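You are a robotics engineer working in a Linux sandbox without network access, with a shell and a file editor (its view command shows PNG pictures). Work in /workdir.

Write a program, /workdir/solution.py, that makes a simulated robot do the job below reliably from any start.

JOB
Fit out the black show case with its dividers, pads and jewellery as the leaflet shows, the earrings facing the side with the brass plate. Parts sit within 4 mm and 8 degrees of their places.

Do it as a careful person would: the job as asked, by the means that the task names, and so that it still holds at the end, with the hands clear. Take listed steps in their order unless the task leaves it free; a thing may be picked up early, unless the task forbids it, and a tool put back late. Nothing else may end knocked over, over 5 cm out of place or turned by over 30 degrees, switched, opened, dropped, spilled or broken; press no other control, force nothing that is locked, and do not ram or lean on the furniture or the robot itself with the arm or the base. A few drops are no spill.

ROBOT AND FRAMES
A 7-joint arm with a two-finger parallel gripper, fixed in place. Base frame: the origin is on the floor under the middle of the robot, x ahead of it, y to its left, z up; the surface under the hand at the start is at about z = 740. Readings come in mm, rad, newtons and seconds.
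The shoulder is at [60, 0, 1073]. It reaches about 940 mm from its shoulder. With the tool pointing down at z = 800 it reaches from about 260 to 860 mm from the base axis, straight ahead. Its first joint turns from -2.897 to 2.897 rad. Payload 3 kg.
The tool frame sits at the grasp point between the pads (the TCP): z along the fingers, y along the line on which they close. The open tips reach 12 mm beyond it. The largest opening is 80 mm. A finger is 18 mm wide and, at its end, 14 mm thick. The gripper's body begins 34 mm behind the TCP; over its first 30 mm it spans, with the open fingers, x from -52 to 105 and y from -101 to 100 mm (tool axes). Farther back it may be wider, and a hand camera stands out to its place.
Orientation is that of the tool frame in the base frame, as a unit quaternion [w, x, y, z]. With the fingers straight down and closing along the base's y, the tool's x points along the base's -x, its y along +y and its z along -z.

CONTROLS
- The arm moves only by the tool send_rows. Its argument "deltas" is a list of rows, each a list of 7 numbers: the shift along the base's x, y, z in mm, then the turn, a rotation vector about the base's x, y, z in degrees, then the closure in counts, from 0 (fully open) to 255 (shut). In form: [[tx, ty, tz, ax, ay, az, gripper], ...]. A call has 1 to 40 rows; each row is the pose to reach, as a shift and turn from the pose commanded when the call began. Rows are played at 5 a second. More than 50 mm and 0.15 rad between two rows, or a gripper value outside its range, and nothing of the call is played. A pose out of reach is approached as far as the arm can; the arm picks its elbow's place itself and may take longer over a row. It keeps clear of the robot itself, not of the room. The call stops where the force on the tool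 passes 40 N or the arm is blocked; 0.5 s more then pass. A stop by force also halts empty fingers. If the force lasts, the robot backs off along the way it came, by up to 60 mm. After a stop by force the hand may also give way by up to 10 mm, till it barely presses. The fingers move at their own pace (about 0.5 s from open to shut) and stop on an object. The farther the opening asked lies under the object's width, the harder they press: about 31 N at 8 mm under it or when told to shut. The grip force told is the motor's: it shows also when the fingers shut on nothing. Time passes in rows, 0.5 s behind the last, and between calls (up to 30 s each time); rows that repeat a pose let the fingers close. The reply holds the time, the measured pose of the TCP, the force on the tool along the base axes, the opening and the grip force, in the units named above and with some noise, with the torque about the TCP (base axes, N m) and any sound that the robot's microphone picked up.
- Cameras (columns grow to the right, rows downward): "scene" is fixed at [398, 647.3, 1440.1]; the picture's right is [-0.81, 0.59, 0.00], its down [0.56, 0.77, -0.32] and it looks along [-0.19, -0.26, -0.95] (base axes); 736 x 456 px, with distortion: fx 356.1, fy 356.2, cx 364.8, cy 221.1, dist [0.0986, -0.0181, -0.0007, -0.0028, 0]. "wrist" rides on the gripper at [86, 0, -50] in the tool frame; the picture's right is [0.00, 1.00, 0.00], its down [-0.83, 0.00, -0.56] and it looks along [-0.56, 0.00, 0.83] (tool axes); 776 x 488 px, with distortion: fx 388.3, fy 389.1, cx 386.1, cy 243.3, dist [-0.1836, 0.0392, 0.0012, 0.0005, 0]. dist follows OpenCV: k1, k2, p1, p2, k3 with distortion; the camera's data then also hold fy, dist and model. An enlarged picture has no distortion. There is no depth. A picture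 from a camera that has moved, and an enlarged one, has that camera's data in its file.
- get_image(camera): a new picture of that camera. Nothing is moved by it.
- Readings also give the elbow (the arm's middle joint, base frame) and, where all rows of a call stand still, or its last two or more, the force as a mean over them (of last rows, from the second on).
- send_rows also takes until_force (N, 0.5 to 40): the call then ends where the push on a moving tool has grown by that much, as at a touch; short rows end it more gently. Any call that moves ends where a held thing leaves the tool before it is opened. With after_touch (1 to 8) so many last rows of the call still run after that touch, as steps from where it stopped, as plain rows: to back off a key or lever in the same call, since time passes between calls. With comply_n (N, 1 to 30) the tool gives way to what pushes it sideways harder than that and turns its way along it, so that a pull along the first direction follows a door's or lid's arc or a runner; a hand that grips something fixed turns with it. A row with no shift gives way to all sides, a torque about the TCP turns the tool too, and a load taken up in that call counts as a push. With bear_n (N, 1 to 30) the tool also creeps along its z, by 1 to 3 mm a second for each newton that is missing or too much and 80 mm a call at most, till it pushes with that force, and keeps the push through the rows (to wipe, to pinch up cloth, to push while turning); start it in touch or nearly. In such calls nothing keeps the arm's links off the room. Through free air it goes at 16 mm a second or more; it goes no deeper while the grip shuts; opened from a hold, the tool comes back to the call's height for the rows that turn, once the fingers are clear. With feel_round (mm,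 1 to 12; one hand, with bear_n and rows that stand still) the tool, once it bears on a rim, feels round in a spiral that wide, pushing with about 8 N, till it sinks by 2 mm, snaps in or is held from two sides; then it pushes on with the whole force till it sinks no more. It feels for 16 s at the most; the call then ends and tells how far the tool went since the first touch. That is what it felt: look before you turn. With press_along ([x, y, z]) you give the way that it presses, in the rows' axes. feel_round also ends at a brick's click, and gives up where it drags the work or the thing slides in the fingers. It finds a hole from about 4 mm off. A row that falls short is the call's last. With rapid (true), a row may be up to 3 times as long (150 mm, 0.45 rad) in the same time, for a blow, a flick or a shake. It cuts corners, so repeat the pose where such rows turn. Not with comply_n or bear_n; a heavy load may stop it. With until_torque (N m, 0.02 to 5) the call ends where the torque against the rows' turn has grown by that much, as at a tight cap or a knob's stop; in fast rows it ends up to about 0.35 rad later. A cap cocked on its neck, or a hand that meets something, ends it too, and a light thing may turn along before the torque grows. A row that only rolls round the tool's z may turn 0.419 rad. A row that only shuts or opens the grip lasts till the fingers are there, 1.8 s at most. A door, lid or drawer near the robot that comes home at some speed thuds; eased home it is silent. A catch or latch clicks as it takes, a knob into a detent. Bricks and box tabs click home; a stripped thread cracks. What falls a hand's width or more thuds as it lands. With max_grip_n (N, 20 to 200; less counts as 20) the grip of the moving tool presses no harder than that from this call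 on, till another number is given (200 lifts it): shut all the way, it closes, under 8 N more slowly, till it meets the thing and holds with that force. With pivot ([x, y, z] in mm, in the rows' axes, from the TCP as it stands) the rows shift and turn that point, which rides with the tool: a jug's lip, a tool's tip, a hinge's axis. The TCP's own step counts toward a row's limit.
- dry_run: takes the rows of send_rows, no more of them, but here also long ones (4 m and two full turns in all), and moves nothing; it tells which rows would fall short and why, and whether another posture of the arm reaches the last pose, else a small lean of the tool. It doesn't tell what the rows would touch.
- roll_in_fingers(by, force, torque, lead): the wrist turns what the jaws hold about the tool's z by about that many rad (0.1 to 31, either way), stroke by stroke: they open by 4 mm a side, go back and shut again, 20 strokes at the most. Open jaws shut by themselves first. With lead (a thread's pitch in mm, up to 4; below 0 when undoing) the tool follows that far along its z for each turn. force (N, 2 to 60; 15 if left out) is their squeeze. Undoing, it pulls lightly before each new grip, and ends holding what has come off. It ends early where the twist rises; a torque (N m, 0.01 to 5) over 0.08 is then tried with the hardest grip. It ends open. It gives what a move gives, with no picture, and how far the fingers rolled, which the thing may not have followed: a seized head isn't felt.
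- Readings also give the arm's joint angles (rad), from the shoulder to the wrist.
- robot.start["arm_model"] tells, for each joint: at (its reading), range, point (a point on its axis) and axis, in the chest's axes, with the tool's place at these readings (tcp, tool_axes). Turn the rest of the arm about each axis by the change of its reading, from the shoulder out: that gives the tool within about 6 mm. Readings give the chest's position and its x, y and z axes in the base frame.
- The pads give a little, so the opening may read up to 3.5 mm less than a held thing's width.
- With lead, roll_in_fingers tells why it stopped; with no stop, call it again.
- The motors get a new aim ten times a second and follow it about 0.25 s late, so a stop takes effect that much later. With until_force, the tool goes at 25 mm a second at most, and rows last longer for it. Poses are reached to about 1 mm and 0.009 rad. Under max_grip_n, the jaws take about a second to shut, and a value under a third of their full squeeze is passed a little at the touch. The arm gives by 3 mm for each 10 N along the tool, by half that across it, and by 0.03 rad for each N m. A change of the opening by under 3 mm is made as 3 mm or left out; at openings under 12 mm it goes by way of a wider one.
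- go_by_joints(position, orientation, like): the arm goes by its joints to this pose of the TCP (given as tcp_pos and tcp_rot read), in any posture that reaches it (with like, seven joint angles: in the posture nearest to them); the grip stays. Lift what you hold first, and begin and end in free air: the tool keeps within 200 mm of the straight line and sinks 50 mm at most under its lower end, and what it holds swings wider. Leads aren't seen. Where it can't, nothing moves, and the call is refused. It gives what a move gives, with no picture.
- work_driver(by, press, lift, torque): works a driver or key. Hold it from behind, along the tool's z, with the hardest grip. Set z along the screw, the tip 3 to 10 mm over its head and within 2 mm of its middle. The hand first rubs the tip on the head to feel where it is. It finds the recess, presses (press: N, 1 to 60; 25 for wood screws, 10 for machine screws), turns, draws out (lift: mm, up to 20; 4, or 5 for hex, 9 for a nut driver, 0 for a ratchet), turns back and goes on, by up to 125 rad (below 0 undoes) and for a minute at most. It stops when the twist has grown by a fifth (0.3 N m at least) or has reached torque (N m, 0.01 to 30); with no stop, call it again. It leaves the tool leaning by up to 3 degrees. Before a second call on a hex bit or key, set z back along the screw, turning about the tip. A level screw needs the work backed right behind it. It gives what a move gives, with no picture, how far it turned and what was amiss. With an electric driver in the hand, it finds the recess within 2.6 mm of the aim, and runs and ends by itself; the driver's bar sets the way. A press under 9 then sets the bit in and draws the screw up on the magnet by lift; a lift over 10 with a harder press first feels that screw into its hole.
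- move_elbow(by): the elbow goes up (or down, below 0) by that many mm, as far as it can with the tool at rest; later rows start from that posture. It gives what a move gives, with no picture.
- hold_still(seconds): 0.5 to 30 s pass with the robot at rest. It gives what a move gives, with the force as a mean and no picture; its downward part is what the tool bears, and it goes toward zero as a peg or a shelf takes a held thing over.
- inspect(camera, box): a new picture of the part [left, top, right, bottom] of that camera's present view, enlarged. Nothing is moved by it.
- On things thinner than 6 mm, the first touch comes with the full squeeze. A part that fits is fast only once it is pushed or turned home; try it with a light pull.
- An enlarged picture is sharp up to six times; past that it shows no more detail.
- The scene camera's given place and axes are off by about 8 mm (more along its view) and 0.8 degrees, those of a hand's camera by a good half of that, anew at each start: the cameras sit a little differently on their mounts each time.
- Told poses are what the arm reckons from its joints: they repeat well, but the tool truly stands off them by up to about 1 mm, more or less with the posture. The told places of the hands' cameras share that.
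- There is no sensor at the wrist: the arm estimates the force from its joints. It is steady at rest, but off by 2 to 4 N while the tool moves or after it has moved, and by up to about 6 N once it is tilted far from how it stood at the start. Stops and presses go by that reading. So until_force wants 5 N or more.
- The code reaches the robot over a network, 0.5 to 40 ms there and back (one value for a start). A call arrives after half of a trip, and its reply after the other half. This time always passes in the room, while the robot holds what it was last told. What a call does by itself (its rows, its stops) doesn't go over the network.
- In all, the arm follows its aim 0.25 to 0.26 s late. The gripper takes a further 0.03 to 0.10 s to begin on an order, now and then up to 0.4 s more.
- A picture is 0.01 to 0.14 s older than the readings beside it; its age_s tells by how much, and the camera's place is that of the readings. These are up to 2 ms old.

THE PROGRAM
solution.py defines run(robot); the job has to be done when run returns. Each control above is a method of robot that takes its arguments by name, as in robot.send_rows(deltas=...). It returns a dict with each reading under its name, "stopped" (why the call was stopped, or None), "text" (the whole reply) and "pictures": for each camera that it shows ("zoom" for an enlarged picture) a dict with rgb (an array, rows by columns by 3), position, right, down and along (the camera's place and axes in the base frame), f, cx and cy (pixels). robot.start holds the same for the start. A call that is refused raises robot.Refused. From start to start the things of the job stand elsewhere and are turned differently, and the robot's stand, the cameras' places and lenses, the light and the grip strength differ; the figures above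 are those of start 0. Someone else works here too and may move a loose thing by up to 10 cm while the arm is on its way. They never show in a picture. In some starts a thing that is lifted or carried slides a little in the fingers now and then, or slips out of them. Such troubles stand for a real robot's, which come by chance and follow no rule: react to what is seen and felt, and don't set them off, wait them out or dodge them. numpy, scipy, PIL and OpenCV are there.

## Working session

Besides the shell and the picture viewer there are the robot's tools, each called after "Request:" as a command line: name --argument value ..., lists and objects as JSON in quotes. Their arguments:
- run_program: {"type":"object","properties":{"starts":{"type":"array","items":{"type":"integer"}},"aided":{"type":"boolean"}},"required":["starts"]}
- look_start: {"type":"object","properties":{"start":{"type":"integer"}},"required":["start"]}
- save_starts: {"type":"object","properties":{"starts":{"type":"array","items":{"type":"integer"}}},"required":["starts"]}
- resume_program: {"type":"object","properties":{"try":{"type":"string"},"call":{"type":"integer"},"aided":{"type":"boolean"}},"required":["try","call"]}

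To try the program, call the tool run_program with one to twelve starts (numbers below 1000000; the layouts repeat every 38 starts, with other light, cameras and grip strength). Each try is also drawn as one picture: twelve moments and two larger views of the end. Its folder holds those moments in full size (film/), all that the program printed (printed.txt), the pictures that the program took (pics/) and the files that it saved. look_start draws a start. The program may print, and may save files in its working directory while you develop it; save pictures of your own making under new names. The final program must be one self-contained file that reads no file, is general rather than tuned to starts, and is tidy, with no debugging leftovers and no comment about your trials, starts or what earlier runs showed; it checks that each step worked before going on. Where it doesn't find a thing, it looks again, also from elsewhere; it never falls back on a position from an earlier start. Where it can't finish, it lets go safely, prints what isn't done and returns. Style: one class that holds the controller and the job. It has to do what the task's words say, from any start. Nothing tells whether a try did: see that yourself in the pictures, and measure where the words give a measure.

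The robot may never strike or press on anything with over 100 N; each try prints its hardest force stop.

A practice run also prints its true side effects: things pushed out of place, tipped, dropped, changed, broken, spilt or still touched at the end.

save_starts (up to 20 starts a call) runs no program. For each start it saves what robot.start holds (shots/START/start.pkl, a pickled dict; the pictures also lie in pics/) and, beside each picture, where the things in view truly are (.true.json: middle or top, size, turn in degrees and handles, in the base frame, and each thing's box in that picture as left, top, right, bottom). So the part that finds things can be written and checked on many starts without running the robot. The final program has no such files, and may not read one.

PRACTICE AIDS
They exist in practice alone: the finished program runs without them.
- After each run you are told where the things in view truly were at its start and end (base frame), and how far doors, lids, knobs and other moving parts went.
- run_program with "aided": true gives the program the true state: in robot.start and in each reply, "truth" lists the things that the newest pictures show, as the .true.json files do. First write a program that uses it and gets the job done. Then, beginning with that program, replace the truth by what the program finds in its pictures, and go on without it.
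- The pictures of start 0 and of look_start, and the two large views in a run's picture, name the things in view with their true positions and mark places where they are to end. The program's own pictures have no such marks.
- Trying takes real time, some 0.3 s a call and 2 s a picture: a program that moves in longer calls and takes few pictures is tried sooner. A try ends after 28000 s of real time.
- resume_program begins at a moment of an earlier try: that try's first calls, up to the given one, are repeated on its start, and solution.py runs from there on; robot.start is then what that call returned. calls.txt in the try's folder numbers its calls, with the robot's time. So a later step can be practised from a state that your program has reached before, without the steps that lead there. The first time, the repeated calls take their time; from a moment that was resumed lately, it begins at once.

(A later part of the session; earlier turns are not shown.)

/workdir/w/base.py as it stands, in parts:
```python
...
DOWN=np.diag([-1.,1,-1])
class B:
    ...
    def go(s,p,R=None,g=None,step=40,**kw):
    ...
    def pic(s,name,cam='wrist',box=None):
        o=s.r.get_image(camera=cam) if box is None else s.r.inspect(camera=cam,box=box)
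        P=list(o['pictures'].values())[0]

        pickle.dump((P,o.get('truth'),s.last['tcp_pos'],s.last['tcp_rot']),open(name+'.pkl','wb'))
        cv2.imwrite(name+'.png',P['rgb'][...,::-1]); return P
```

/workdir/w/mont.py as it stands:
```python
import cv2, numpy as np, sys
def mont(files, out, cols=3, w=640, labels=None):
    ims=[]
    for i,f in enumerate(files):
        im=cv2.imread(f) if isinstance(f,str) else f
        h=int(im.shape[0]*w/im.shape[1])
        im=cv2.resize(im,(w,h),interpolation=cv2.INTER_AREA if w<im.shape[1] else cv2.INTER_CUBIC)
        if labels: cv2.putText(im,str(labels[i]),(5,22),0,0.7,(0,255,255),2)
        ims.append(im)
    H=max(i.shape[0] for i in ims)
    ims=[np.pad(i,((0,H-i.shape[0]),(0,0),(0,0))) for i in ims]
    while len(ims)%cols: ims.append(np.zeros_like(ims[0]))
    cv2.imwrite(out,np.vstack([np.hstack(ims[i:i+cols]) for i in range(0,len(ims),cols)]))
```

Request:
run_program --starts '[2]' --aided true

```text
start 2: the program ran to its end; ended at 98 s after 95 calls; force stops 0; side effects: none; picture: runs/007_start2/film.png
truly, at the start (base frame, mm): black show case middle [558.0, 7.0, 764.0], turned -90.0 degrees; long divider middle [418.0, 8.0, 765.0], turned -90.0 degrees; short divider middle [383.0, 8.0, 765.0], turned -90.0 degrees; short divider middle [348.0, 8.0, 765.0], turned -90.0 degrees; cream slotted pad middle [615.0, 204.0, 758.0], turned 149.0 degrees; pink earring card middle [602.0, -358.0, 785.0], turned -90.0 degrees; cream slotted pad middle [605.0, 317.0, 758.0], turned -90.0 degrees; black earring card middle [603.0, -188.0, 785.0], turned -90.0 degrees; cream slotted pad middle [483.0, 219.0, 758.0], turned -91.0 degrees; teal earring card middle [602.0, -273.0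, 785.0], turned -90.0 degrees; blue finger pad middle [480.0, 393.0, 770.0], turned 177.0 degrees; gold band ring middle [372.0, 199.0, 753.0], turned -101.0 degrees; narrow gold bangle middle [335.0, 302.0, 755.0], turned 78.0 degrees; blue finger pad middle [468.0, -172.0, 770.0], turned 2.0 degrees; silver band ring middle [534.0, -249.0, 753.0], turned -104.0 degrees; narrow silver bangle middle [395.0, -322.0, 755.0], turned 38.0 degrees
truly, at the end (base frame, mm): black show case middle [558.0, 7.0, 764.0], turned -90.0 degrees; long divider middle [418.0, 8.0, 765.0], turned -90.0 degrees; short divider middle [383.0, 8.0, 765.0], turned -90.0 degrees; short divider middle [348.0, 8.0, 765.0], turned -90.0 degrees; cream slotted pad middle [615.0, 204.0, 758.0], turned 149.0 degrees; cream slotted pad middle [605.0, 317.0, 758.0], turned -90.0 degrees; black earring card middle [603.0, -188.0, 785.0], turned -90.0 degrees; cream slotted pad middle [483.0, 219.0, 758.0], turned -91.0 degrees; teal earring card middle [602.0, -273.0, 785.0], turned -90.0 degrees; blue finger pad middle [480.0, 393.0, 770.0], turned 177.0 degrees; gold band ring middle [372.0, 199.0, 753.0], turned -101.0 degrees; narrow gold bangle middle [335.0, 302.0, 755.0], turned 78.0 degrees; blue finger pad middle [468.0, -172.0, 770.0], turned 2.0 degrees; narrow silver bangle middle [395.0, -322.0, 755.0], turned 38.0 degrees; red drum pad middle [509.0, -369.0, 768.0], turned 21.0 degrees; brown work board middle [493.0, 8.0, 744.0], turned -90.0 degrees
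e
pics 5.725171327590942
go [558.   7. 900.] [556.7, 6.6, 899.8] [0.2, -0.3, 1.0] 79.9 None
go [588.   7. 900.] [587.2, 6.9, 899.9] [-1.1, 0.3, 1.1] 79.9 None
  hold 52.5 [587.4, 6.9, 900.0] [-0.216, -0.001, 0.976, -0.002] [-1.3, 0.3, 0.9] [-0.2, -0.17, 0.03]
  hold 53.5 [587.4, 6.9, 900.0] [-0.216, -0.001, 0.976, -0.002] [-1.4, 0.2, 1.0] [-0.18, -0.21, 0.02]
go [558.   7. 880.] [557.8, 6.7, 879.6] [0.5, -0.5, 1.4] 79.9 None
  hold 57.8 [557.5, 6.7, 880.4] [-0.063, -0.704, 0.704, -0.062] [0.8, -0.4, 0.9] [0.1, -0.06, -0.03]
  hold 58.8 [557.5, 6.7, 880.4] [-0.063, -0.704, 0.704, -0.062] [0.8, -0.4, 0.9] [0.09, -0.06, -0.04]
go [558.   7. 880.] [557.9, 6.6, 879.9] [-0.5, 0.0, 1.7] 79.9 None
  hold 65.4 [558.0, 6.6, 879.9] [-0.062, 0.704, 0.704, 0.061] [-0.5, 0.0, 1.6] [-0.03, -0.12, 0.04]
  hold 66.4 [557.9, 6.7, 879.9] [-0.062, 0.704, 0.704, 0.061] [-0.5, 0.0, 1.6] [-0.02, -0.12, 0.05]
go [528.   7. 900.] [527.7, 6.9, 900.0] [0.4, 0.2, -1.0] 79.9 None
  hold 69.5 [527.7, 7.0, 899.9] [-0.049, 0.916, 0.38, 0.119] [0.6, 0.1, -0.9] [0.04, -0.02, -0.04]
  hold 70.5 [527.7, 7.0, 900.0] [-0.049, 0.916, 0.38, 0.119] [0.5, 0.2, -1.0] [0.02, 0.0, -0.02]
go [558.   7. 900.] [557.7, 6.8, 900.9] [-0.9, 0.2, 0.3] 79.9 None
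  hold 77.1 [557.6, 6.9, 900.7] [-0.119, -0.378, 0.917, -0.051] [-1.0, 0.3, 0.2] [-0.14, -0.23, 0.06]
  hold 78.1 [557.6, 6.9, 900.8] [-0.119, -0.378, 0.917, -0.051] [-1.0, 0.3, 0.2] [-0.15, -0.21, 0.08]
go [558.   7. 900.] [557.4, 6.6, 900.8] [-0.6, -0.6, 0.4] 79.9 None
  hold 82.4 [557.4, 6.6, 900.8] [-0.122, 0.38, 0.916, 0.049] [-1.2, -0.8, 0.3] [0.11, -0.15, 0.03]
  hold 83.4 [557.4, 6.6, 900.8] [-0.122, 0.38, 0.916, 0.049] [-1.1, -1.0, 0.3] [0.12, -0.14, 0.02]
go [598. -53. 830.] [597.6, -53.4, 829.7] [-1.1, 0.3, 1.5] 79.9 None
  hold 86.4 [597.4, -53.1, 829.9] [0.0, 0.001, 1.0, -0.002] [-1.1, 0.3, 1.7] [-0.02, -0.24, 0.09]
  hold 87.4 [597.4, -53.1, 829.8] [0.0, 0.001, 1.0, -0.002] [-1.1, 0.4, 1.7] [-0.03, -0.22, 0.08]
go [518.  67. 830.] [517.5, 66.4, 830.8] [1.4, -0.3, -0.6] 79.9 None
  hold 91.6 [517.5, 66.5, 830.7] [0.001, 0.708, 0.707, 0.002] [1.1, -0.2, -0.4] [-0.02, 0.08, 0.01]
  hold 92.7 [517.5, 66.5, 830.7] [0.001, 0.708, 0.707, 0.002] [1.2, -0.3, -0.3] [-0.01, 0.09, 0.02]
go [518.   7. 850.] [517.5, 7.0, 850.1] [-0.5, 0.4, -0.3] 79.9 None
  hold 96.9 [517.6, 6.5, 850.5] [0.129, 0.001, 0.992, 0.002] [-0.5, 0.4, -0.6] [-0.06, -0.17, 0.1]
  hold 97.9 [517.6, 6.5, 850.4] [0.129, 0.001, 0.992, 0.002] [-0.4, 0.4, -0.6] [-0.05, -0.17, 0.09]
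```

```bash
cd /workdir; cat $(ls -d runs/* | tail -1)/printed.txt
```

```text
go [558.   7. 900.] [557.9, 6.6, 899.9] [-1.2, -0.4, 2.2] 79.9 None
t: 2.4
tcp_pos: [557.9, 6.6, 899.9]
tcp_rot: [-0.001, -0.502, 0.865, 0.001]
force: [-1.2, -0.4, 2.2]
torque: [0.1, -0.11, 0.07]
grip_width: 79.9
gripper_force: 0.0
joint angles: [0.103, 0.133, -0.089, 2.402, 0.023, 0.611, -1.054]
elbow: [183.0, 5.1, 1375.0]
joints allow a turn about the tool's z of: [3.142, -2.618]
chest position: [-0.2, -0.1, 1073.2]
chest axes: [[1.0, 0.0, 0.0], [0.0, 1.0, 0.0], [0.0, 0.0, 1.0]]
  hold 3.4 [557.5, 6.8, 899.9] [0.0, -0.501, 0.866, 0.001] [-1.0, -0.7, 2.0] [0.14, -0.13, 0.06]
  hold 4.4 [557.5, 6.8, 899.9] [0.0, -0.501, 0.866, 0.001] [-1.2, -0.8, 2.0] [0.15, -0.15, 0.06]
  hold 5.4 [557.5, 6.8, 899.9] [0.0, -0.501, 0.866, 0.001] [-1.1, -0.7, 2.0] [0.15, -0.13, 0.06]
  hold 6.5 [557.5, 6.8, 899.9] [0.0, -0.501, 0.866, 0.001] [-1.1, -0.7, 2.0] [0.14, -0.15, 0.07]
  hold 7.5 [557.5, 6.8, 899.9] [0.0, -0.501, 0.866, 0.001] [-1.1, -0.8, 1.9] [0.16, -0.14, 0.07]
  hold 8.5 [557.5, 6.8, 899.9] [0.0, -0.501, 0.866, 0.001] [-1.1, -0.7, 2.0] [0.14, -0.14, 0.07]
  hold 9.6 [557.5, 6.8, 899.9] [0.0, -0.501, 0.866, 0.001] [-1.1, -0.7, 2.0] [0.14, -0.16, 0.07]
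  hold 10.6 [557.5, 6.8, 899.9] [0.0, -0.501, 0.866, 0.001] [-1.0, -0.7, 2.1] [0.15, -0.15, 0.07]
go [558.2   7.  900. ] [557.5, 6.8, 899.9] [-1.1, -0.7, 2.0] 79.9 None
go [558.4   7.  900. ] [558.1, 6.8, 900.0] [-0.6, -1.2, 1.1] 79.9 None
go [558.6   7.  900. ] [558.1, 6.8, 900.1] [-0.5, -1.2, 1.0] 79.9 None
go [558.8   7.  900. ] [558.1, 6.7, 900.1] [-0.5, -1.2, 1.1] 79.9 None
go [559.   7. 900.] [558.8, 6.8, 900.0] [-0.9, -1.0, 1.4] 79.9 None
go [559.2   7.  900. ] [558.6, 6.8, 900.1] [-0.6, -0.9, 1.1] 79.9 None
go [559.4   7.  900. ] [558.6, 6.8, 900.1] [-0.6, -1.1, 1.1] 79.9 None
  hold 16.7 [558.6, 6.8, 900.0] [0.0, -0.5, 0.866, 0.001] [-0.6, -1.0, 1.2] [0.11, -0.06, -0.02]
  hold 17.7 [558.6, 6.8, 900.0] [0.0, -0.5, 0.866, 0.001] [-0.5, -1.0, 1.2] [0.12, -0.07, -0.04]
go [559.4   6.8 900. ] [558.6, 6.8, 900.0] [-0.6, -1.1, 1.1] 79.9 None
go [559.4   6.6 900. ] [558.6, 6.8, 900.0] [-0.6, -1.0, 1.0] 79.9 None
go [559.4   6.4 900. ] [558.6, 6.8, 900.0] [-0.6, -1.0, 1.1] 79.9 None
go [559.4   6.2 900. ] [558.8, 5.9, 900.2] [-0.1, -0.5, 1.3] 79.9 None
go [559.4   6.  900. ] [558.8, 6.0, 900.3] [-0.1, -0.5, 1.3] 79.9 None
go [559.4   5.8 900. ] [558.8, 6.0, 900.3] [-0.1, -0.4, 1.3] 79.9 None
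go [559.4   5.6 900. ] [558.8, 6.0, 900.3] [-0.2, -0.5, 1.4] 79.9 None
  hold 23.9 [558.8, 6.0, 900.2] [0.0, -0.5, 0.866, 0.001] [-0.2, -0.5, 1.3] [0.01, -0.03, -0.05]
  hold 24.9 [558.8, 6.0, 900.3] [0.0, -0.5, 0.866, 0.001] [-0.2, -0.5, 1.4] [0.0, -0.03, -0.06]
go [559.4   5.6 900. ] [558.8, 6.0, 900.3] [-0.4, -0.5, 1.4] 79.9 None
[0.0, -0.5, 0.866, 0.001] [0.101, 0.134, -0.089, 2.4, 0.024, 0.611, -1.054]
go [559.4   5.6 900. ] [558.8, 6.0, 900.3] [-0.3, -0.5, 1.3] 79.9 None
[0.0, -0.5, 0.866, 0.001] [0.101, 0.134, -0.089, 2.4, 0.024, 0.611, -1.054]
go [559.4   5.6 900. ] [558.8, 6.0, 900.2] [-0.4, -0.4, 1.4] 79.9 None
[0.0, -0.5, 0.866, 0.001] [0.101, 0.134, -0.089, 2.4, 0.024, 0.611, -1.054]
go [559.4   5.6 900. ] [558.8, 6.0, 900.2] [-0.6, -0.6, 1.6] 79.9 None
[0.0, -0.504, 0.864, 0.001] [0.101, 0.134, -0.087, 2.4, 0.024, 0.611, -1.063]
go [559.4   5.6 900. ] [558.8, 6.0, 900.3] [-0.5, -0.5, 1.6] 79.9 None
[0.0, -0.504, 0.864, 0.001] [0.101, 0.134, -0.087, 2.4, 0.024, 0.611, -1.063]
go [559.4   5.6 900. ] [558.8, 6.0, 900.3] [-0.7, -0.4, 1.7] 79.9 None
[0.0, -0.504, 0.864, 0.001] [0.101, 0.134, -0.087, 2.4, 0.024, 0.611, -1.063]
go [559.4   5.6 900. ] [558.8, 6.0, 900.3] [-0.4, -0.5, 1.7] 79.9 None
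[0.0, -0.504, 0.864, 0.001] [0.101, 0.134, -0.087, 2.4, 0.024, 0.611, -1.063]
  hold 31.0 [558.8, 6.0, 900.2] [0.0, -0.504, 0.864, 0.001] [-0.5, -0.6, 1.6] [0.0, -0.08, -0.04]
  hold 32.0 [558.8, 6.0, 900.3] [0.0, -0.504, 0.864, 0.001] [-0.5, -0.5, 1.7] [0.02, -0.08, -0.04]
go [558.   7. 860.] [557.9, 7.0, 860.4] [0.6, -0.8, 0.5] 79.9 None
  hold 34.0 [557.4, 6.6, 860.3] [0.0, -0.504, 0.864, 0.001] [0.5, -0.3, 0.7] [-0.04, -0.03, -0.01]
  hold 35.0 [557.4, 6.6, 860.2] [0.0, -0.504, 0.864, 0.001] [0.4, -0.3, 0.6] [-0.05, -0.02, -0.02]
  hold 36.0 [557.4, 6.6, 860.3] [0.0, -0.504, 0.864, 0.001] [0.4, -0.3, 0.6] [-0.05, -0.04, -0.02]
  hold 37.1 [557.4, 6.6, 860.3] [0.0, -0.504, 0.864, 0.001] [0.4, -0.3, 0.7] [-0.04, -0.03, -0.01]
go [558.   7. 830.] [557.9, 6.9, 830.2] [0.1, -0.6, 1.9] 79.9 None
  hold 39.8 [557.8, 6.9, 830.4] [0.0, -0.504, 0.864, 0.001] [0.2, -0.7, 1.9] [0.07, -0.04, 0.21]
  hold 40.9 [557.8, 6.9, 830.3] [0.0, -0.504, 0.864, 0.001] [0.1, -0.6, 1.9] [0.03, -0.06, 0.23]
  hold 41.9 [557.8, 6.9, 830.3] [0.0, -0.504, 0.864, 0.001] [0.1, -0.5, 1.7] [0.05, -0.05, 0.21]
  hold 42.9 [557.8, 6.9, 830.3] [0.0, -0.504, 0.864, 0.001] [0.1, -0.6, 1.9] [0.06, -0.05, 0.21]
go [558.   7. 830.] [557.8, 6.9, 830.3] [0.1, -0.6, 1.9] 79.9 None
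go [558.   7. 830.] [557.8, 6.9, 830.3] [0.2, -0.6, 1.8] 61.0 None
go [558.   7. 830.] [557.8, 6.9, 830.3] [0.2, -0.6, 1.8] 40.1 None
go [558.   7. 830.] [557.8, 6.9, 830.3] [0.2, -0.6, 1.7] 19.9 None
go [558.   7. 830.] [557.8, 6.9, 830.3] [0.1, -0.5, 1.8] 4.1 None
go [558.   7. 830.] [557.8, 6.9, 830.3] [0.1, -0.6, 1.9] 0.0 None
pics 5.725171327590942
go [558.   7. 900.] [556.7, 6.6, 899.8] [0.2, -0.3, 1.0] 79.9 None
go [588.   7. 900.] [587.2, 6.9, 899.9] [-1.1, 0.3, 1.1] 79.9 None
  hold 52.5 [587.4, 6.9, 900.0] [-0.216, -0.001, 0.976, -0.002] [-1.3, 0.3, 0.9] [-0.2, -0.17, 0.03]
  hold 53.5 [587.4, 6.9, 900.0] [-0.216, -0.001, 0.976, -0.002] [-1.4, 0.2, 1.0] [-0.18, -0.21, 0.02]
go [558.   7. 880.] [557.8, 6.7, 879.6] [0.5, -0.5, 1.4] 79.9 None
  hold 57.8 [557.5, 6.7, 880.4] [-0.063, -0.704, 0.704, -0.062] [0.8, -0.4, 0.9] [0.1, -0.06, -0.03]
  hold 58.8 [557.5, 6.7, 880.4] [-0.063, -0.704, 0.704, -0.062] [0.8, -0.4, 0.9] [0.09, -0.06, -0.04]
go [558.   7. 880.] [557.9, 6.6, 879.9] [-0.5, 0.0, 1.7] 79.9 None
  hold 65.4 [558.0, 6.6, 879.9] [-0.062, 0.704, 0.704, 0.061] [-0.5, 0.0, 1.6] [-0.03, -0.12, 0.04]
  hold 66.4 [557.9, 6.7, 879.9] [-0.062, 0.704, 0.704, 0.061] [-0.5, 0.0, 1.6] [-0.02, -0.12, 0.05]
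go [528.   7. 900.] [527.7, 6.9, 900.0] [0.4, 0.2, -1.0] 79.9 None
  hold 69.5 [527.7, 7.0, 899.9] [-0.049, 0.916, 0.38, 0.119] [0.6, 0.1, -0.9] [0.04, -0.02, -0.04]
  hold 70.5 [527.7, 7.0, 900.0] [-0.049, 0.916, 0.38, 0.119] [0.5, 0.2, -1.0] [0.02, 0.0, -0.02]
go [558.   7. 900.] [557.7, 6.8, 900.9] [-0.9, 0.2, 0.3] 79.9 None
  hold 77.1 [557.6, 6.9, 900.7] [-0.119, -0.378, 0.917, -0.051] [-1.0, 0.3, 0.2] [-0.14, -0.23, 0.06]
  hold 78.1 [557.6, 6.9, 900.8] [-0.119, -0.378, 0.917, -0.051] [-1.0, 0.3, 0.2] [-0.15, -0.21, 0.08]
go [558.   7. 900.] [557.4, 6.6, 900.8] [-0.6, -0.6, 0.4] 79.9 None
  hold 82.4 [557.4, 6.6, 900.8] [-0.122, 0.38, 0.916, 0.049] [-1.2, -0.8, 0.3] [0.11, -0.15, 0.03]
  hold 83.4 [557.4, 6.6, 900.8] [-0.122, 0.38, 0.916, 0.049] [-1.1, -1.0, 0.3] [0.12, -0.14, 0.02]
go [598. -53. 830.] [597.6, -53.4, 829.7] [-1.1, 0.3, 1.5] 79.9 None
  hold 86.4 [597.4, -53.1, 829.9] [0.0, 0.001, 1.0, -0.002] [-1.1, 0.3, 1.7] [-0.02, -0.24, 0.09]
  hold 87.4 [597.4, -53.1, 829.8] [0.0, 0.001, 1.0, -0.002] [-1.1, 0.4, 1.7] [-0.03, -0.22, 0.08]
go [518.  67. 830.] [517.5, 66.4, 830.8] [1.4, -0.3, -0.6] 79.9 None
  hold 91.6 [517.5, 66.5, 830.7] [0.001, 0.708, 0.707, 0.002] [1.1, -0.2, -0.4] [-0.02, 0.08, 0.01]
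  hold 92.7 [517.5, 66.5, 830.7] [0.001, 0.708, 0.707, 0.002] [1.2, -0.3, -0.3] [-0.01, 0.09, 0.02]
go [518.   7. 850.] [517.5, 7.0, 850.1] [-0.5, 0.4, -0.3] 79.9 None
  hold 96.9 [517.6, 6.5, 850.5] [0.129, 0.001, 0.992, 0.002] [-0.5, 0.4, -0.6] [-0.06, -0.17, 0.1]
  hold 97.9 [517.6, 6.5, 850.4] [0.129, 0.001, 0.992, 0.002] [-0.4, 0.4, -0.6] [-0.05, -0.17, 0.09]
```

```bash
cd /workdir/w; python3 -c "
from mont import *
d='../runs/007_start2/'
mont([d+'fing%d.png'%i for i in (0,128,242,255)]+[d+'cal%d.png'%i for i in (0,1,3,6)],'m.png',cols=2,w=776)
"
```

```text
(no output)
```

View /workdir/w/m.png

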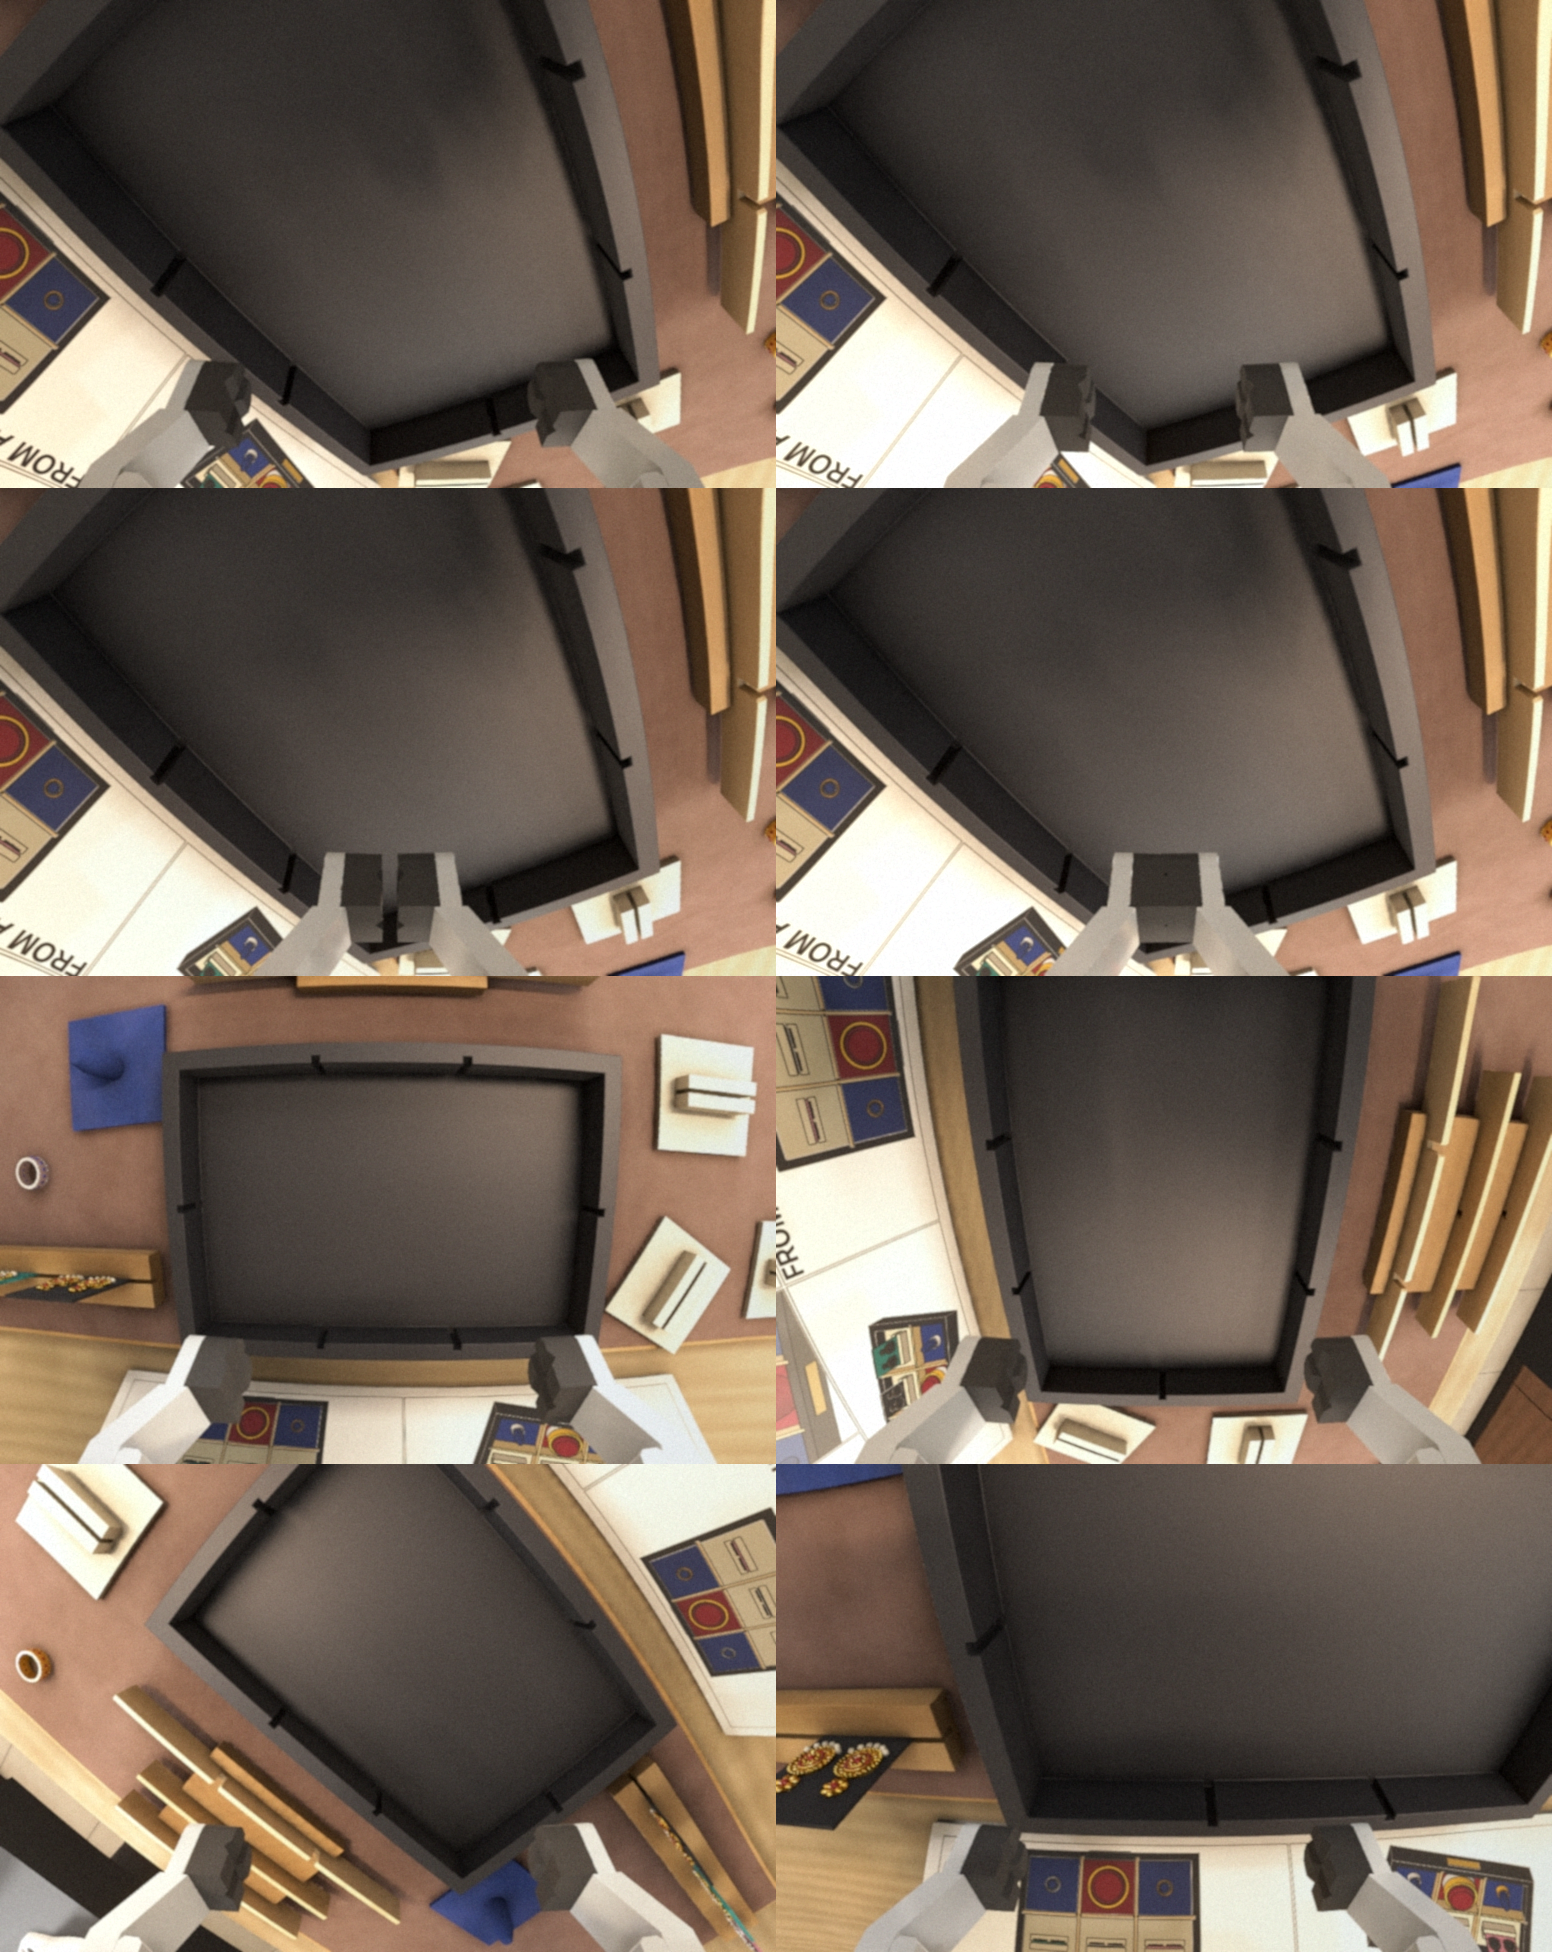

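```bash
cd /workdir/w; cat > v0.py <<'E'
import numpy as np, cv2, pickle
from scipy.spatial.transform import Rotation as Rot
from scipy.ndimage import gaussian_filter1d
def H(p=(0,0,0),R=None):
    T=np.eye(4); T[:3,3]=p
    if R is not None: T[:3,:3]=R
    return T
def X(v): return H(v[:3],Rot.from_rotvec(v[3:6]).as_matrix())
def Rz(a): return Rot.from_euler('z',a,degrees=True).as_matrix()
def ap(T,P): return P@T[:3,:3].T+T[:3,3]
GAM=1.0
class View:
    def __init__(s,P):
        s.rgb=P['rgb']; s.img=((P['rgb'].astype(np.float32)/255)**GAM)
        s.T=H(P['position'],Rot.from_matrix(np.array([P['right'],P['down'],P['along']]).T).as_matrix())
        s.f=np.array([P['f'],P.get('fy',P['f'])]); s.c=np.array([P['cx'],P['cy']]); s.d=np.array(P.get('dist',np.zeros(5)))
    def proj(s,Pc):
        z=np.maximum(Pc[...,2],1); x=Pc[...,0]/z; y=Pc[...,1]/z; r=np.minimum(x*x+y*y,3); k1,k2,p1,p2,k3=s.d
        g=1+k1*r+k2*r*r+k3*r**3
        return np.stack([x*g+2*p1*x*y+p2*(r+2*x*x),y*g+p1*(r+2*y*y)+2*p2*x*y],-1)*s.f+s.c
    def ray(s,uv):
        uv=np.array(uv,float).reshape(-1,1,2); K=np.array([[s.f[0],0,s.c[0]],[0,s.f[1],s.c[1]],[0,0,1]])
        xy=cv2.undistortPointsIter(uv,K,s.d,None,None,(3,30,1e-6)).reshape(-1,2)
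        return np.c_[xy,np.ones(len(xy))]
    def search(s,u,t,r):
        n=np.c_[-t[:,1],t[:,0]]; ss=np.arange(-r-3,r+3.01,.5)
        pr=0
        for k in (-2,-1,0,1,2):
            q=(u+k*t)[:,None]+n[:,None]*ss[None,:,None]
            pr=pr+cv2.remap(s.img,q[...,0].astype(np.float32),q[...,1].astype(np.float32),cv2.INTER_CUBIC,borderMode=cv2.BORDER_REPLICATE)/5
        g=gaussian_filter1d(pr,1.6,axis=1,order=1)*2
        m=np.linalg.norm(g,axis=2); mm=np.linalg.norm(g/(gaussian_filter1d(pr,3,axis=1)+.05),axis=2)
        pk=(m[:,1:-1]>m[:,:-2])&(m[:,1:-1]>=m[:,2:])&(np.abs(ss[1:-1])<=r)
        sc=pk*np.minimum(mm[:,1:-1],.25)*np.exp(-.5*(ss[1:-1]/(r*.7))**2)
        j=sc.argmax(1)+1; i=np.arange(len(u)); a,b,c=m[i,j-1],m[i,j],m[i,j+1]
        off=ss[j]+.25*(a-c)/(a-2*b+c-1e-9)
        return n,off,np.where(sc.max(1)>0,mm[i,j],0)
def load(f): return View(pickle.load(open(f,'rb'))[0])
def seg(a,b,n):
    a=np.array(a,float);b=np.array(b,float); k=(np.arange(n)+.5)/n
    return np.c_[a+(b-a)*k[:,None],np.tile((b-a)/np.linalg.norm(b-a),(n,1))]
def fit(views,model,x0,sig,radii,mask=None,draw=None):
    """model(x,i) -> (camera-frame points Nx3, tangents Nx3, visible N)"""
    x=np.array(x0,float); sig=np.array(sig,float)
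    for r in radii:
        obs=[]
        for i,v in enumerate(views):
            P,T,vis=model(x,i); u=v.proj(P); t=v.proj(P+.1*T)-u; t/=np.linalg.norm(t,axis=1)[:,None]+1e-12
            h,w=v.img.shape[:2]
            ok=vis&(P[:,2]>20)&(u[:,0]>5)&(u[:,0]<w-5)&(u[:,1]>5)&(u[:,1]<h-5)
            if mask and v.d.any(): ok&=mask(u)
            if not ok.any(): obs.append((ok,np.zeros((0,2)),np.zeros((0,2)),np.zeros(0))); continue
            n,off,m=v.search(u[ok],t[ok],r); obs.append((ok,n,u[ok]+n*off[:,None],np.clip((m-.04)/.12,0,1)))
        def res(x): return np.concatenate([((v.proj(model(x,i)[0][o[0]])-o[2])*o[1]).sum(1) for i,(v,o) in enumerate(zip(views,obs))])
        w0=np.concatenate([o[3] for o in obs]); e=res(x)
        J=np.array([(res(x+np.eye(len(x))[k]*sig[k]*1e-3)-e)/1e-3 for k in range(len(x))]).T
        d=np.zeros(len(x))
        for it in range(8):
            w=w0/(1+((e+J@d)/(r*.2))**2)**2/.5**2
            A=J.T@(J*w[:,None])+np.eye(len(x)); d=-np.linalg.solve(A,J.T@(w*e)+(x-x0)/sig)
        x=x+d*sig
    e=res(x); k=0; rms=[]
    for i,(v,o) in enumerate(zip(views,obs)):
        ee=e[k:k+len(o[1])]; k+=len(ee); g=(o[3]>.3)&(np.abs(ee)<1.5); rms.append((round(float(np.sqrt(np.mean(ee[g]**2))),2) if g.any() else 0,int(g.sum()),len(g)))
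        if draw:
            im=cv2.resize(v.rgb[...,::-1],None,fx=2,fy=2,interpolation=cv2.INTER_CUBIC)
            for q,a,n,w in zip(o[2],ee,o[1],o[3]):
                cv2.circle(im,tuple(np.int32(((q+n*a)*2+.5)*16)),20,(0,255,0) if abs(a)<.6 and w>.3 else (0,0,255),-1,cv2.LINE_AA,4)
            cv2.imwrite(f'{draw}{i}.png',im)
    return x,np.sqrt(np.diag(np.linalg.inv(A)))*sig,rms
E
cat > cal.py <<'E'
import v0,sys
from v0 import *
np.set_printoptions(precision=3,suppress=True,linewidth=160)
def case_edges(L,W,l,w,sw,sd,sx):
    E=[];N=[]
    def add(a,b,n,nn): E.append(seg(a,b,n)); N.append(np.tile(nn,(n,1)))
    for s in (1,-1):
        add((-L+3,s*W,0),(L-3,s*W,0),50,(0,0,1)); add((s*L,-W+3,0),(s*L,W-3,0),36,(0,0,1))
        for a,b in ((-l+3,-45),(-35,35),(45,l-3)): add((a,s*w,0),(b,s*w,0),16,(0,-s,-.15))
        for a,b in ((-w+3,-5),(5,w-3)): add((s*l,a,0),(s*l,b,0),16,(-s,0,-.15))
        for q in (1,-1):
            add((s*(l+1),q*sw,0),(s*(l+3),q*sw,0),2,(0,0,1))
            for c in (sx,-sx): add((c+q*sw,s*(w+1),0),(c+q*sw,s*(w+3),0),2,(0,0,1))
        add((s*(l+sd),-1,0),(s*(l+sd),1,0),2,(0,0,1))
        for c in (sx,-sx): add((c-1,s*(w+sd),0),(c+1,s*(w+sd),0),2,(0,0,1))
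    return np.vstack(E),np.vstack(N)
if __name__=='__main__':
  for gam in (.45,1,2.2):
    v0.GAM=gam
    views=[load(f'../runs/007_start2/cal{i}.pkl') for i in range(9)]
    def model(x,i):
        E,N=case_edges(*x[12:19]); Tc=H((558,7,779),Rz(-90))@X(x[6:12])@X(x[19+6*i:25+6*i])
        M=np.linalg.inv(views[i].T@X(x[:6]))@Tc; P=ap(M,E[:,:3])
        return P,E[:,3:]@M[:3,:3].T,((N@M[:3,:3].T)*P).sum(1)<0
    mask=lambda u:~((u[:,1]>345)&(np.abs(u[:,0]-388)>125))
    x0=np.r_[np.zeros(12),129,89,118,78,2.5,4,40,np.zeros(54)]
    sig=np.r_[4,4,4,.01,.01,.01,2,2,2,.003,.003,.02,[1e-2]*7,[1e-3]*3*0,np.tile([1e-3]*3+[1e-6]*3,9)]
    x,sd,rms=fit(views,model,x0,sig,[16,10,6,4],mask)
    sig[12:19]=1; sig[19:]=np.tile([.15]*3+[3e-4]*3,9); x0[:12]=x[:12]
    x,sd,rms=fit(views,model,x0,sig,[5,3,2,2],mask,draw='o')
    print(gam,x[:3],np.degrees(x[3:6]),x[6:9],np.degrees(x[9:12]),'\n',x[12:19],sd[12:19],rms); print(x[19:].reshape(-1,6)[:,:3].T)
E
python3 cal.py; python3 -c "
import pickle,numpy as np
for i in range(0,38,6):
    d=pickle.load(open(f'../shots/{i}/start.pkl','rb')); A=np.array(d['arm_model']['tool_axes']); P=d['pictures']['wrist']
    print(A@(P['position']-d['tcp_pos']),A@P['along'],P['dist'],P['cx'],P['cy'])
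print(pickle.load(open('../runs/006_start2/leaf0.pkl','rb'))[0]['rgb'].shape)"
```

```text
0.45 [-0.267 -0.965 -3.311] [-0.143 -0.253  0.166] [ 0.716 -1.006  0.06 ] [-0.014 -0.07  -0.472] 
 [128.575  88.684 117.684  77.799   2.082   3.906  39.943] [0.184 0.125 0.163 0.108 0.029 0.039 0.063] [(0.25, 212, 318), (0.24, 180, 238), (0.24, 186, 238), (0.3, 199, 293), (0.22, 202, 277), (0.27, 205, 279), (0.28, 103, 122), (0.47, 117, 191), (0.3, 221, 276)]
[[-0.168  0.013  0.063  0.034  0.117 -0.162 -0.081  0.025  0.159]
 [-0.089  0.001  0.003 -0.079  0.118  0.075  0.09  -0.059 -0.059]
 [-0.006 -0.188  0.12   0.186 -0.155  0.01   0.043  0.189 -0.2  ]]
1 [-0.335 -0.893 -3.251] [-0.119 -0.236  0.17 ] [ 0.707 -1.015  0.146] [-0.011 -0.053 -0.468] 
 [128.557  88.63  117.734  77.818   2.267   3.985  39.9  ] [0.18  0.123 0.163 0.108 0.028 0.038 0.063] [(0.32, 283, 318), (0.24, 213, 237), (0.26, 225, 238), (0.38, 232, 293), (0.31, 244, 277), (0.25, 263, 279), (0.36, 113, 120), (0.48, 157, 191), (0.34, 256, 276)]
[[-0.189  0.05   0.049  0.023  0.078 -0.161 -0.096  0.045  0.201]
 [-0.114  0.003  0.003 -0.084  0.133  0.133  0.088 -0.1   -0.062]
 [ 0.027 -0.159  0.135  0.234 -0.186 -0.05   0.038  0.182 -0.222]]
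2.2 [-0.326 -0.768 -3.34 ] [-0.097 -0.241  0.189] [ 0.656 -1.038  0.424] [-0.015 -0.042 -0.472] 
 [128.532  88.655 117.854  77.917   2.502   4.037  39.904] [0.179 0.123 0.164 0.108 0.027 0.037 0.063] [(0.42, 313, 317), (0.32, 235, 236), (0.29, 236, 237), (0.28, 241, 293), (0.43, 270, 277), (0.28, 275, 279), (0.41, 112, 120), (0.49, 166, 190), (0.37, 267, 276)]
[[-0.17   0.054  0.042 -0.006  0.046 -0.146 -0.107  0.063  0.223]
 [-0.115  0.004  0.006 -0.125  0.121  0.136  0.071 -0.044 -0.055]
 [ 0.08  -0.143  0.115  0.216 -0.157 -0.045  0.02   0.155 -0.242]]
[ 86.11528   0.67618 -50.67438] [-5.6254805e-01  5.0430000e-04  8.2673125e-01] [-0.1836  0.0392  0.0012  0.0005  0.    ] 386.1 243.3
[ 86.98377  -0.68776 -50.62605] [-5.6235388e-01  3.6413000e-04  8.2686887e-01] [-0.1836  0.0392  0.0012  0.0005  0.    ] 386.1 243.3
[ 85.71094   0.94665 -50.68256] [-5.6256522e-01  4.0185000e-04  8.2678758e-01] [-0.1836  0.0392  0.0012  0.0005  0.    ] 386.1 243.3
[ 86.07914   0.71996 -50.53414] [-5.6127058e-01  3.6854000e-04  8.2762534e-01] [-0.1836  0.0392  0.0012  0.0005  0.    ] 386.1 243.3
[ 85.59012  -0.57588 -50.62556] [-5.6133426e-01 -6.5910000e-04  8.2766857e-01] [-0.1836  0.0392  0.0012  0.0005  0.    ] 386.1 243.3
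[ 86.02565   0.9742  -50.657  ] [-0.56311302  0.00126881  0.82641865] [-0.1836  0.0392  0.0012  0.0005  0.    ] 386.1 243.3
[ 86.30996   0.80714 -50.5829 ] [-0.56266558  0.00115286  0.82668728] [-0.1836  0.0392  0.0012  0.0005  0.    ] 386.1 243.3
(487, 776, 3)
```

```bash
cd /workdir; cat w/base.py > solution.py; cat >> solution.py <<'E'
def run(robot):
    b=B(robot)
    C=np.array([558,7.]); yaw=-90.47; Rc=Rz(yaw)
    R0=DOWN
    tilt=lambda a,y=0: Rz(y)@Rot.from_rotvec(np.array([0,-1.,0])*np.radians(a)).as_matrix()@R0
    def view(name,P,dist,t,a,half):
        R=tilt(t,a); al=R@np.array([-.5623,0,.8269])
        p=np.array(P)-al*dist-R@np.array([86,0,-50.])
        if np.linalg.norm(p-b.p)>120 or p[2]<850: b.go(np.r_[b.p[:2],max(b.p[2],880)])
        b.go(np.r_[p[:2],max(p[2],870)],R); b.go(p,R)
        b.last=robot.hold_still(seconds=1)
        w=388*half/dist; 
        if w>370: b.pic(name)
        else: b.pic(name,box=[int(386-w),int(243-w*.63),int(386+w),int(243+w*.63)])
    b.go(b.p,tilt(0))
    for k,(P,t,a) in enumerate([((558,7,779),-25,0),((558,7,779),-10,90),((558,7,779),-10,-90),((558,7,779),-15,-140),((558,7,779),10,0),((558,7,779),-15,45)]):
        view('case%d'%k,P,260,t,a,300)
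    for n,P,h in (('cream',(483,219,758),80),('gring',(372,199,753),35),('gban',(335,302,755),60),('blue',(480,393,765),80),('red',(509,-369,765),80),('sban',(395,-322,755),60),('sring',(534,-249,753),35)):
        for k,(t,a) in enumerate([(-30,0),(22,0),(15,-90),(10,90)]):
            view('%s%d'%(n,k),P,190,t,a,h)
    for k,(t,a) in enumerate([(-30,0),(15,0),(15,-90),(15,90),(25,-170)]):
        view('rack%d'%k,(395,8,765),230,t,a,145)
    view('notch0',(418,48,770),200,-30,0,35)
    view('notch1',(348,8,760),200,15,0,40)
    for k,(t,a) in enumerate([(-30,0),(22,0),(15,-90),(10,90)]):
        view('card%d'%k,(602,-273,785),200,t,a,70)
    view('crack0',(602,-273,765),260,0,0,170)
    view('crack1',(602,-273,765),260,0,90,170)
    view('slot0',(558,128,779),170,-25,0,35)
    view('slot1',(558,-114,779),170,-25,0,35)
    view('leafa',(720,7,850),380,0,30,500)
    view('leafb',(720,7,850),380,0,-30,500)
    b.go((400,150,950),tilt(0,0)); robot.hold_still(seconds=1); b.pic('sc0','scene')
E
```

```text
(no output)
```

Request:
run_program --starts '[2]'

```text
start 2: the program ran to its end; ended at 299 s after 228 calls; force stops 0; side effects: none; picture: runs/008_start2/film.png
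truly, at the start (base frame, mm): black show case middle [558.0, 7.0, 764.0], turned -90.0 degrees; long divider middle [418.0, 8.0, 765.0], turned -90.0 degrees; short divider middle [383.0, 8.0, 765.0], turned -90.0 degrees; short divider middle [348.0, 8.0, 765.0], turned -90.0 degrees; cream slotted pad middle [615.0, 204.0, 758.0], turned 149.0 degrees; pink earring card middle [602.0, -358.0, 785.0], turned -90.0 degrees; cream slotted pad middle [605.0, 317.0, 758.0], turned -90.0 degrees; black earring card middle [603.0, -188.0, 785.0], turned -90.0 degrees; cream slotted pad middle [483.0, 219.0, 758.0], turned -91.0 degrees; teal earring card middle [602.0, -273.0, 785.0], turned -90.0 degrees; blue finger pad middle [480.0, 393.0, 770.0], turned 177.0 degrees; gold band ring middle [372.0, 199.0, 753.0], turned -101.0 degrees; narrow gold bangle middle [335.0, 302.0, 755.0], turned 78.0 degrees; blue finger pad middle [468.0, -172.0, 770.0], turned 2.0 degrees; silver band ring middle [534.0, -249.0, 753.0], turned -104.0 degrees; narrow silver bangle middle [395.0, -322.0, 755.0], turned 38.0 degrees
truly, at the end (base frame, mm): black show case middle [558.0, 7.0, 764.0], turned -90.0 degrees; long divider middle [418.0, 8.0, 765.0], turned -90.0 degrees; short divider middle [383.0, 8.0, 765.0], turned -90.0 degrees; short divider middle [348.0, 8.0, 765.0], turned -90.0 degrees; cream slotted pad middle [615.0, 204.0, 758.0], turned 149.0 degrees; cream slotted pad middle [605.0, 317.0, 758.0], turned -90.0 degrees; black earring card middle [632.0, -390.0, 786.0], turned -104.0 degrees; cream slotted pad middle [483.0, 219.0, 758.0], turned -91.0 degrees; blue finger pad middle [480.0, 393.0, 770.0], turned 177.0 degrees; gold band ring middle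 [372.0, 199.0, 753.0], turned -101.0 degrees; narrow gold bangle middle [335.0, 302.0, 755.0], turned 78.0 degrees; blue finger pad middle [468.0, -172.0, 770.0], turned 2.0 degrees; narrow silver bangle middle [395.0, -322.0, 755.0], turned 38.0 degrees; red drum pad middle [509.0, -369.0, 768.0], turned 21.0 degrees; divider holder middle [383.0, 8.0, 755.0], turned -90.0 degrees; brown work board middle [493.0, 7.0, 744.0], turned -90.0 degrees
 0.7, 0.1] 79.9 None
go [492.   25.1 873.7] [378.4, -125.1, 850.2] [-0.2, -1.5, 0.9] 79.9 None
go [492.   25.1 873.7] [378.5, -125.1, 850.3] [-0.3, -1.4, 1.1] 79.9 None
go [452.8  48.  883.2] [378.8, -124.1, 849.4] [-0.2, -1.8, 1.3] 79.9 None
go [452.8  48.  883.2] [378.8, -124.1, 849.4] [-0.3, -1.8, 1.4] 79.9 None
go [452.8  48.  883.2] [378.8, -124.1, 849.4] [-0.3, -1.8, 1.3] 79.9 None
go [292.6   8.  870. ] [374.6, -125.1, 848.5] [0.8, -1.0, 0.8] 79.9 None
go [292.6   8.  864.6] [373.8, -125.0, 841.9] [0.7, -0.3, 0.9] 79.9 None
go [292.6   8.  880. ] [374.9, -124.9, 857.3] [0.1, -0.5, -0.9] 79.9 None
go [ 636.8 -273.   898.2] [625.7, -331.6, 871.4] [-0.1, -0.5, 0.2] 79.9 None
go [ 636.8 -273.   898.2] [625.9, -331.0, 871.8] [-0.4, -0.5, 0.2] 79.9 None
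go [ 534.2 -273.   882.1] [523.7, -331.4, 855.0] [0.2, 0.0, 0.5] 79.9 None
go [ 534.2 -273.   882.1] [523.6, -331.2, 855.1] [0.4, 0.4, 0.2] 79.9 None
go [ 602.  -217.6  889.6] [591.5, -275.5, 862.5] [-0.7, 0.4, -0.1] 79.9 None
go [ 602.  -217.6  889.6] [591.3, -275.5, 862.7] [-0.4, 0.0, -0.1] 79.9 None
go [ 602.  -319.1  894. ] [591.5, -338.8, 865.0] [-0.2, 0.6, 0.7] 79.9 None
go [ 602.  -319.1  894. ] [591.6, -338.6, 865.1] [-0.2, 0.4, 0.7] 79.9 None
go [ 541.8 -273.   930. ] [530.7, -293.1, 901.3] [1.0, -0.1, -0.2] 79.9 None
go [ 541.8 -273.   930. ] [531.2, -292.6, 901.6] [0.7, -0.1, -0.4] 79.9 None
go [ 602.  -333.2  930. ] [591.3, -352.9, 901.9] [-1.8, 0.9, 0.9] 79.9 None
go [ 602.  -333.2  930. ] [591.1, -352.9, 901.6] [-1.6, 0.8, 0.8] 79.9 None
go [ 602.  -333.2  930. ] [591.1, -352.9, 901.6] [-1.6, 0.7, 0.9] 79.9 None
go [587.6 128.  870. ] [577.1, 108.6, 841.8] [-0.4, -0.1, 1.3] 79.9 None
go [587.6 128.  865.1] [577.0, 108.2, 836.3] [-0.8, 0.5, 2.6] 79.9 None
go [587.6 128.  880. ] [576.7, 108.3, 851.5] [-1.0, 0.0, -0.9] 79.9 None
go [ 587.6 -114.   870. ] [577.5, -133.0, 841.8] [-0.4, 0.8, 1.8] 79.9 None
go [ 587.6 -114.   865.1] [576.7, -134.4, 836.5] [-0.3, 0.2, 2.3] 79.9 None
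go [ 587.6 -114.   880. ] [576.7, -133.4, 852.2] [-0.3, -0.2, -1.6] 79.9 None
go [ 609.4  -56.8 1114.2] [598.8, -76.7, 1085.7] [-0.8, -0.8, 1.1] 79.9 None
go [ 609.4  -56.8 1114.2] [599.1, -76.5, 1086.2] [-0.9, -0.7, 1.1] 79.9 None
go [ 609.4  -56.8 1114.2] [599.1, -76.5, 1086.2] [-0.9, -0.7, 1.1] 79.9 None
go [ 609.4   70.8 1114.2] [598.3, 51.7, 1085.4] [-0.6, -1.1, 0.5] 79.9 None
go [ 609.4   70.8 1114.2] [598.6, 51.2, 1086.1] [-1.4, -0.4, 0.6] 79.9 None
go [400 150 950] [388.8, 130.1, 921.2] [1.6, -0.6, 1.8] 79.9 None
```

```bash
cd /workdir/w; d=$(ls -d ../runs/* | tail -1); echo $d; grep -v None $d/printed.txt; python3 -c "
from mont import *
d='$d/'
mont([d+n+'%d.png'%i for n in ('cream','blue','red','gring','sring','gban','sban') for i in range(4)],'m.png',cols=4,w=480)
mont([d+n+'.png' for n in 'rack0 rack1 rack2 rack3 rack4 notch0 notch1 card0 card1 card2 card3 crack0 crack1 slot0 slot1'.split()],'m2.png',cols=3,w=640)
"
```

```text
../runs/008_start2
```

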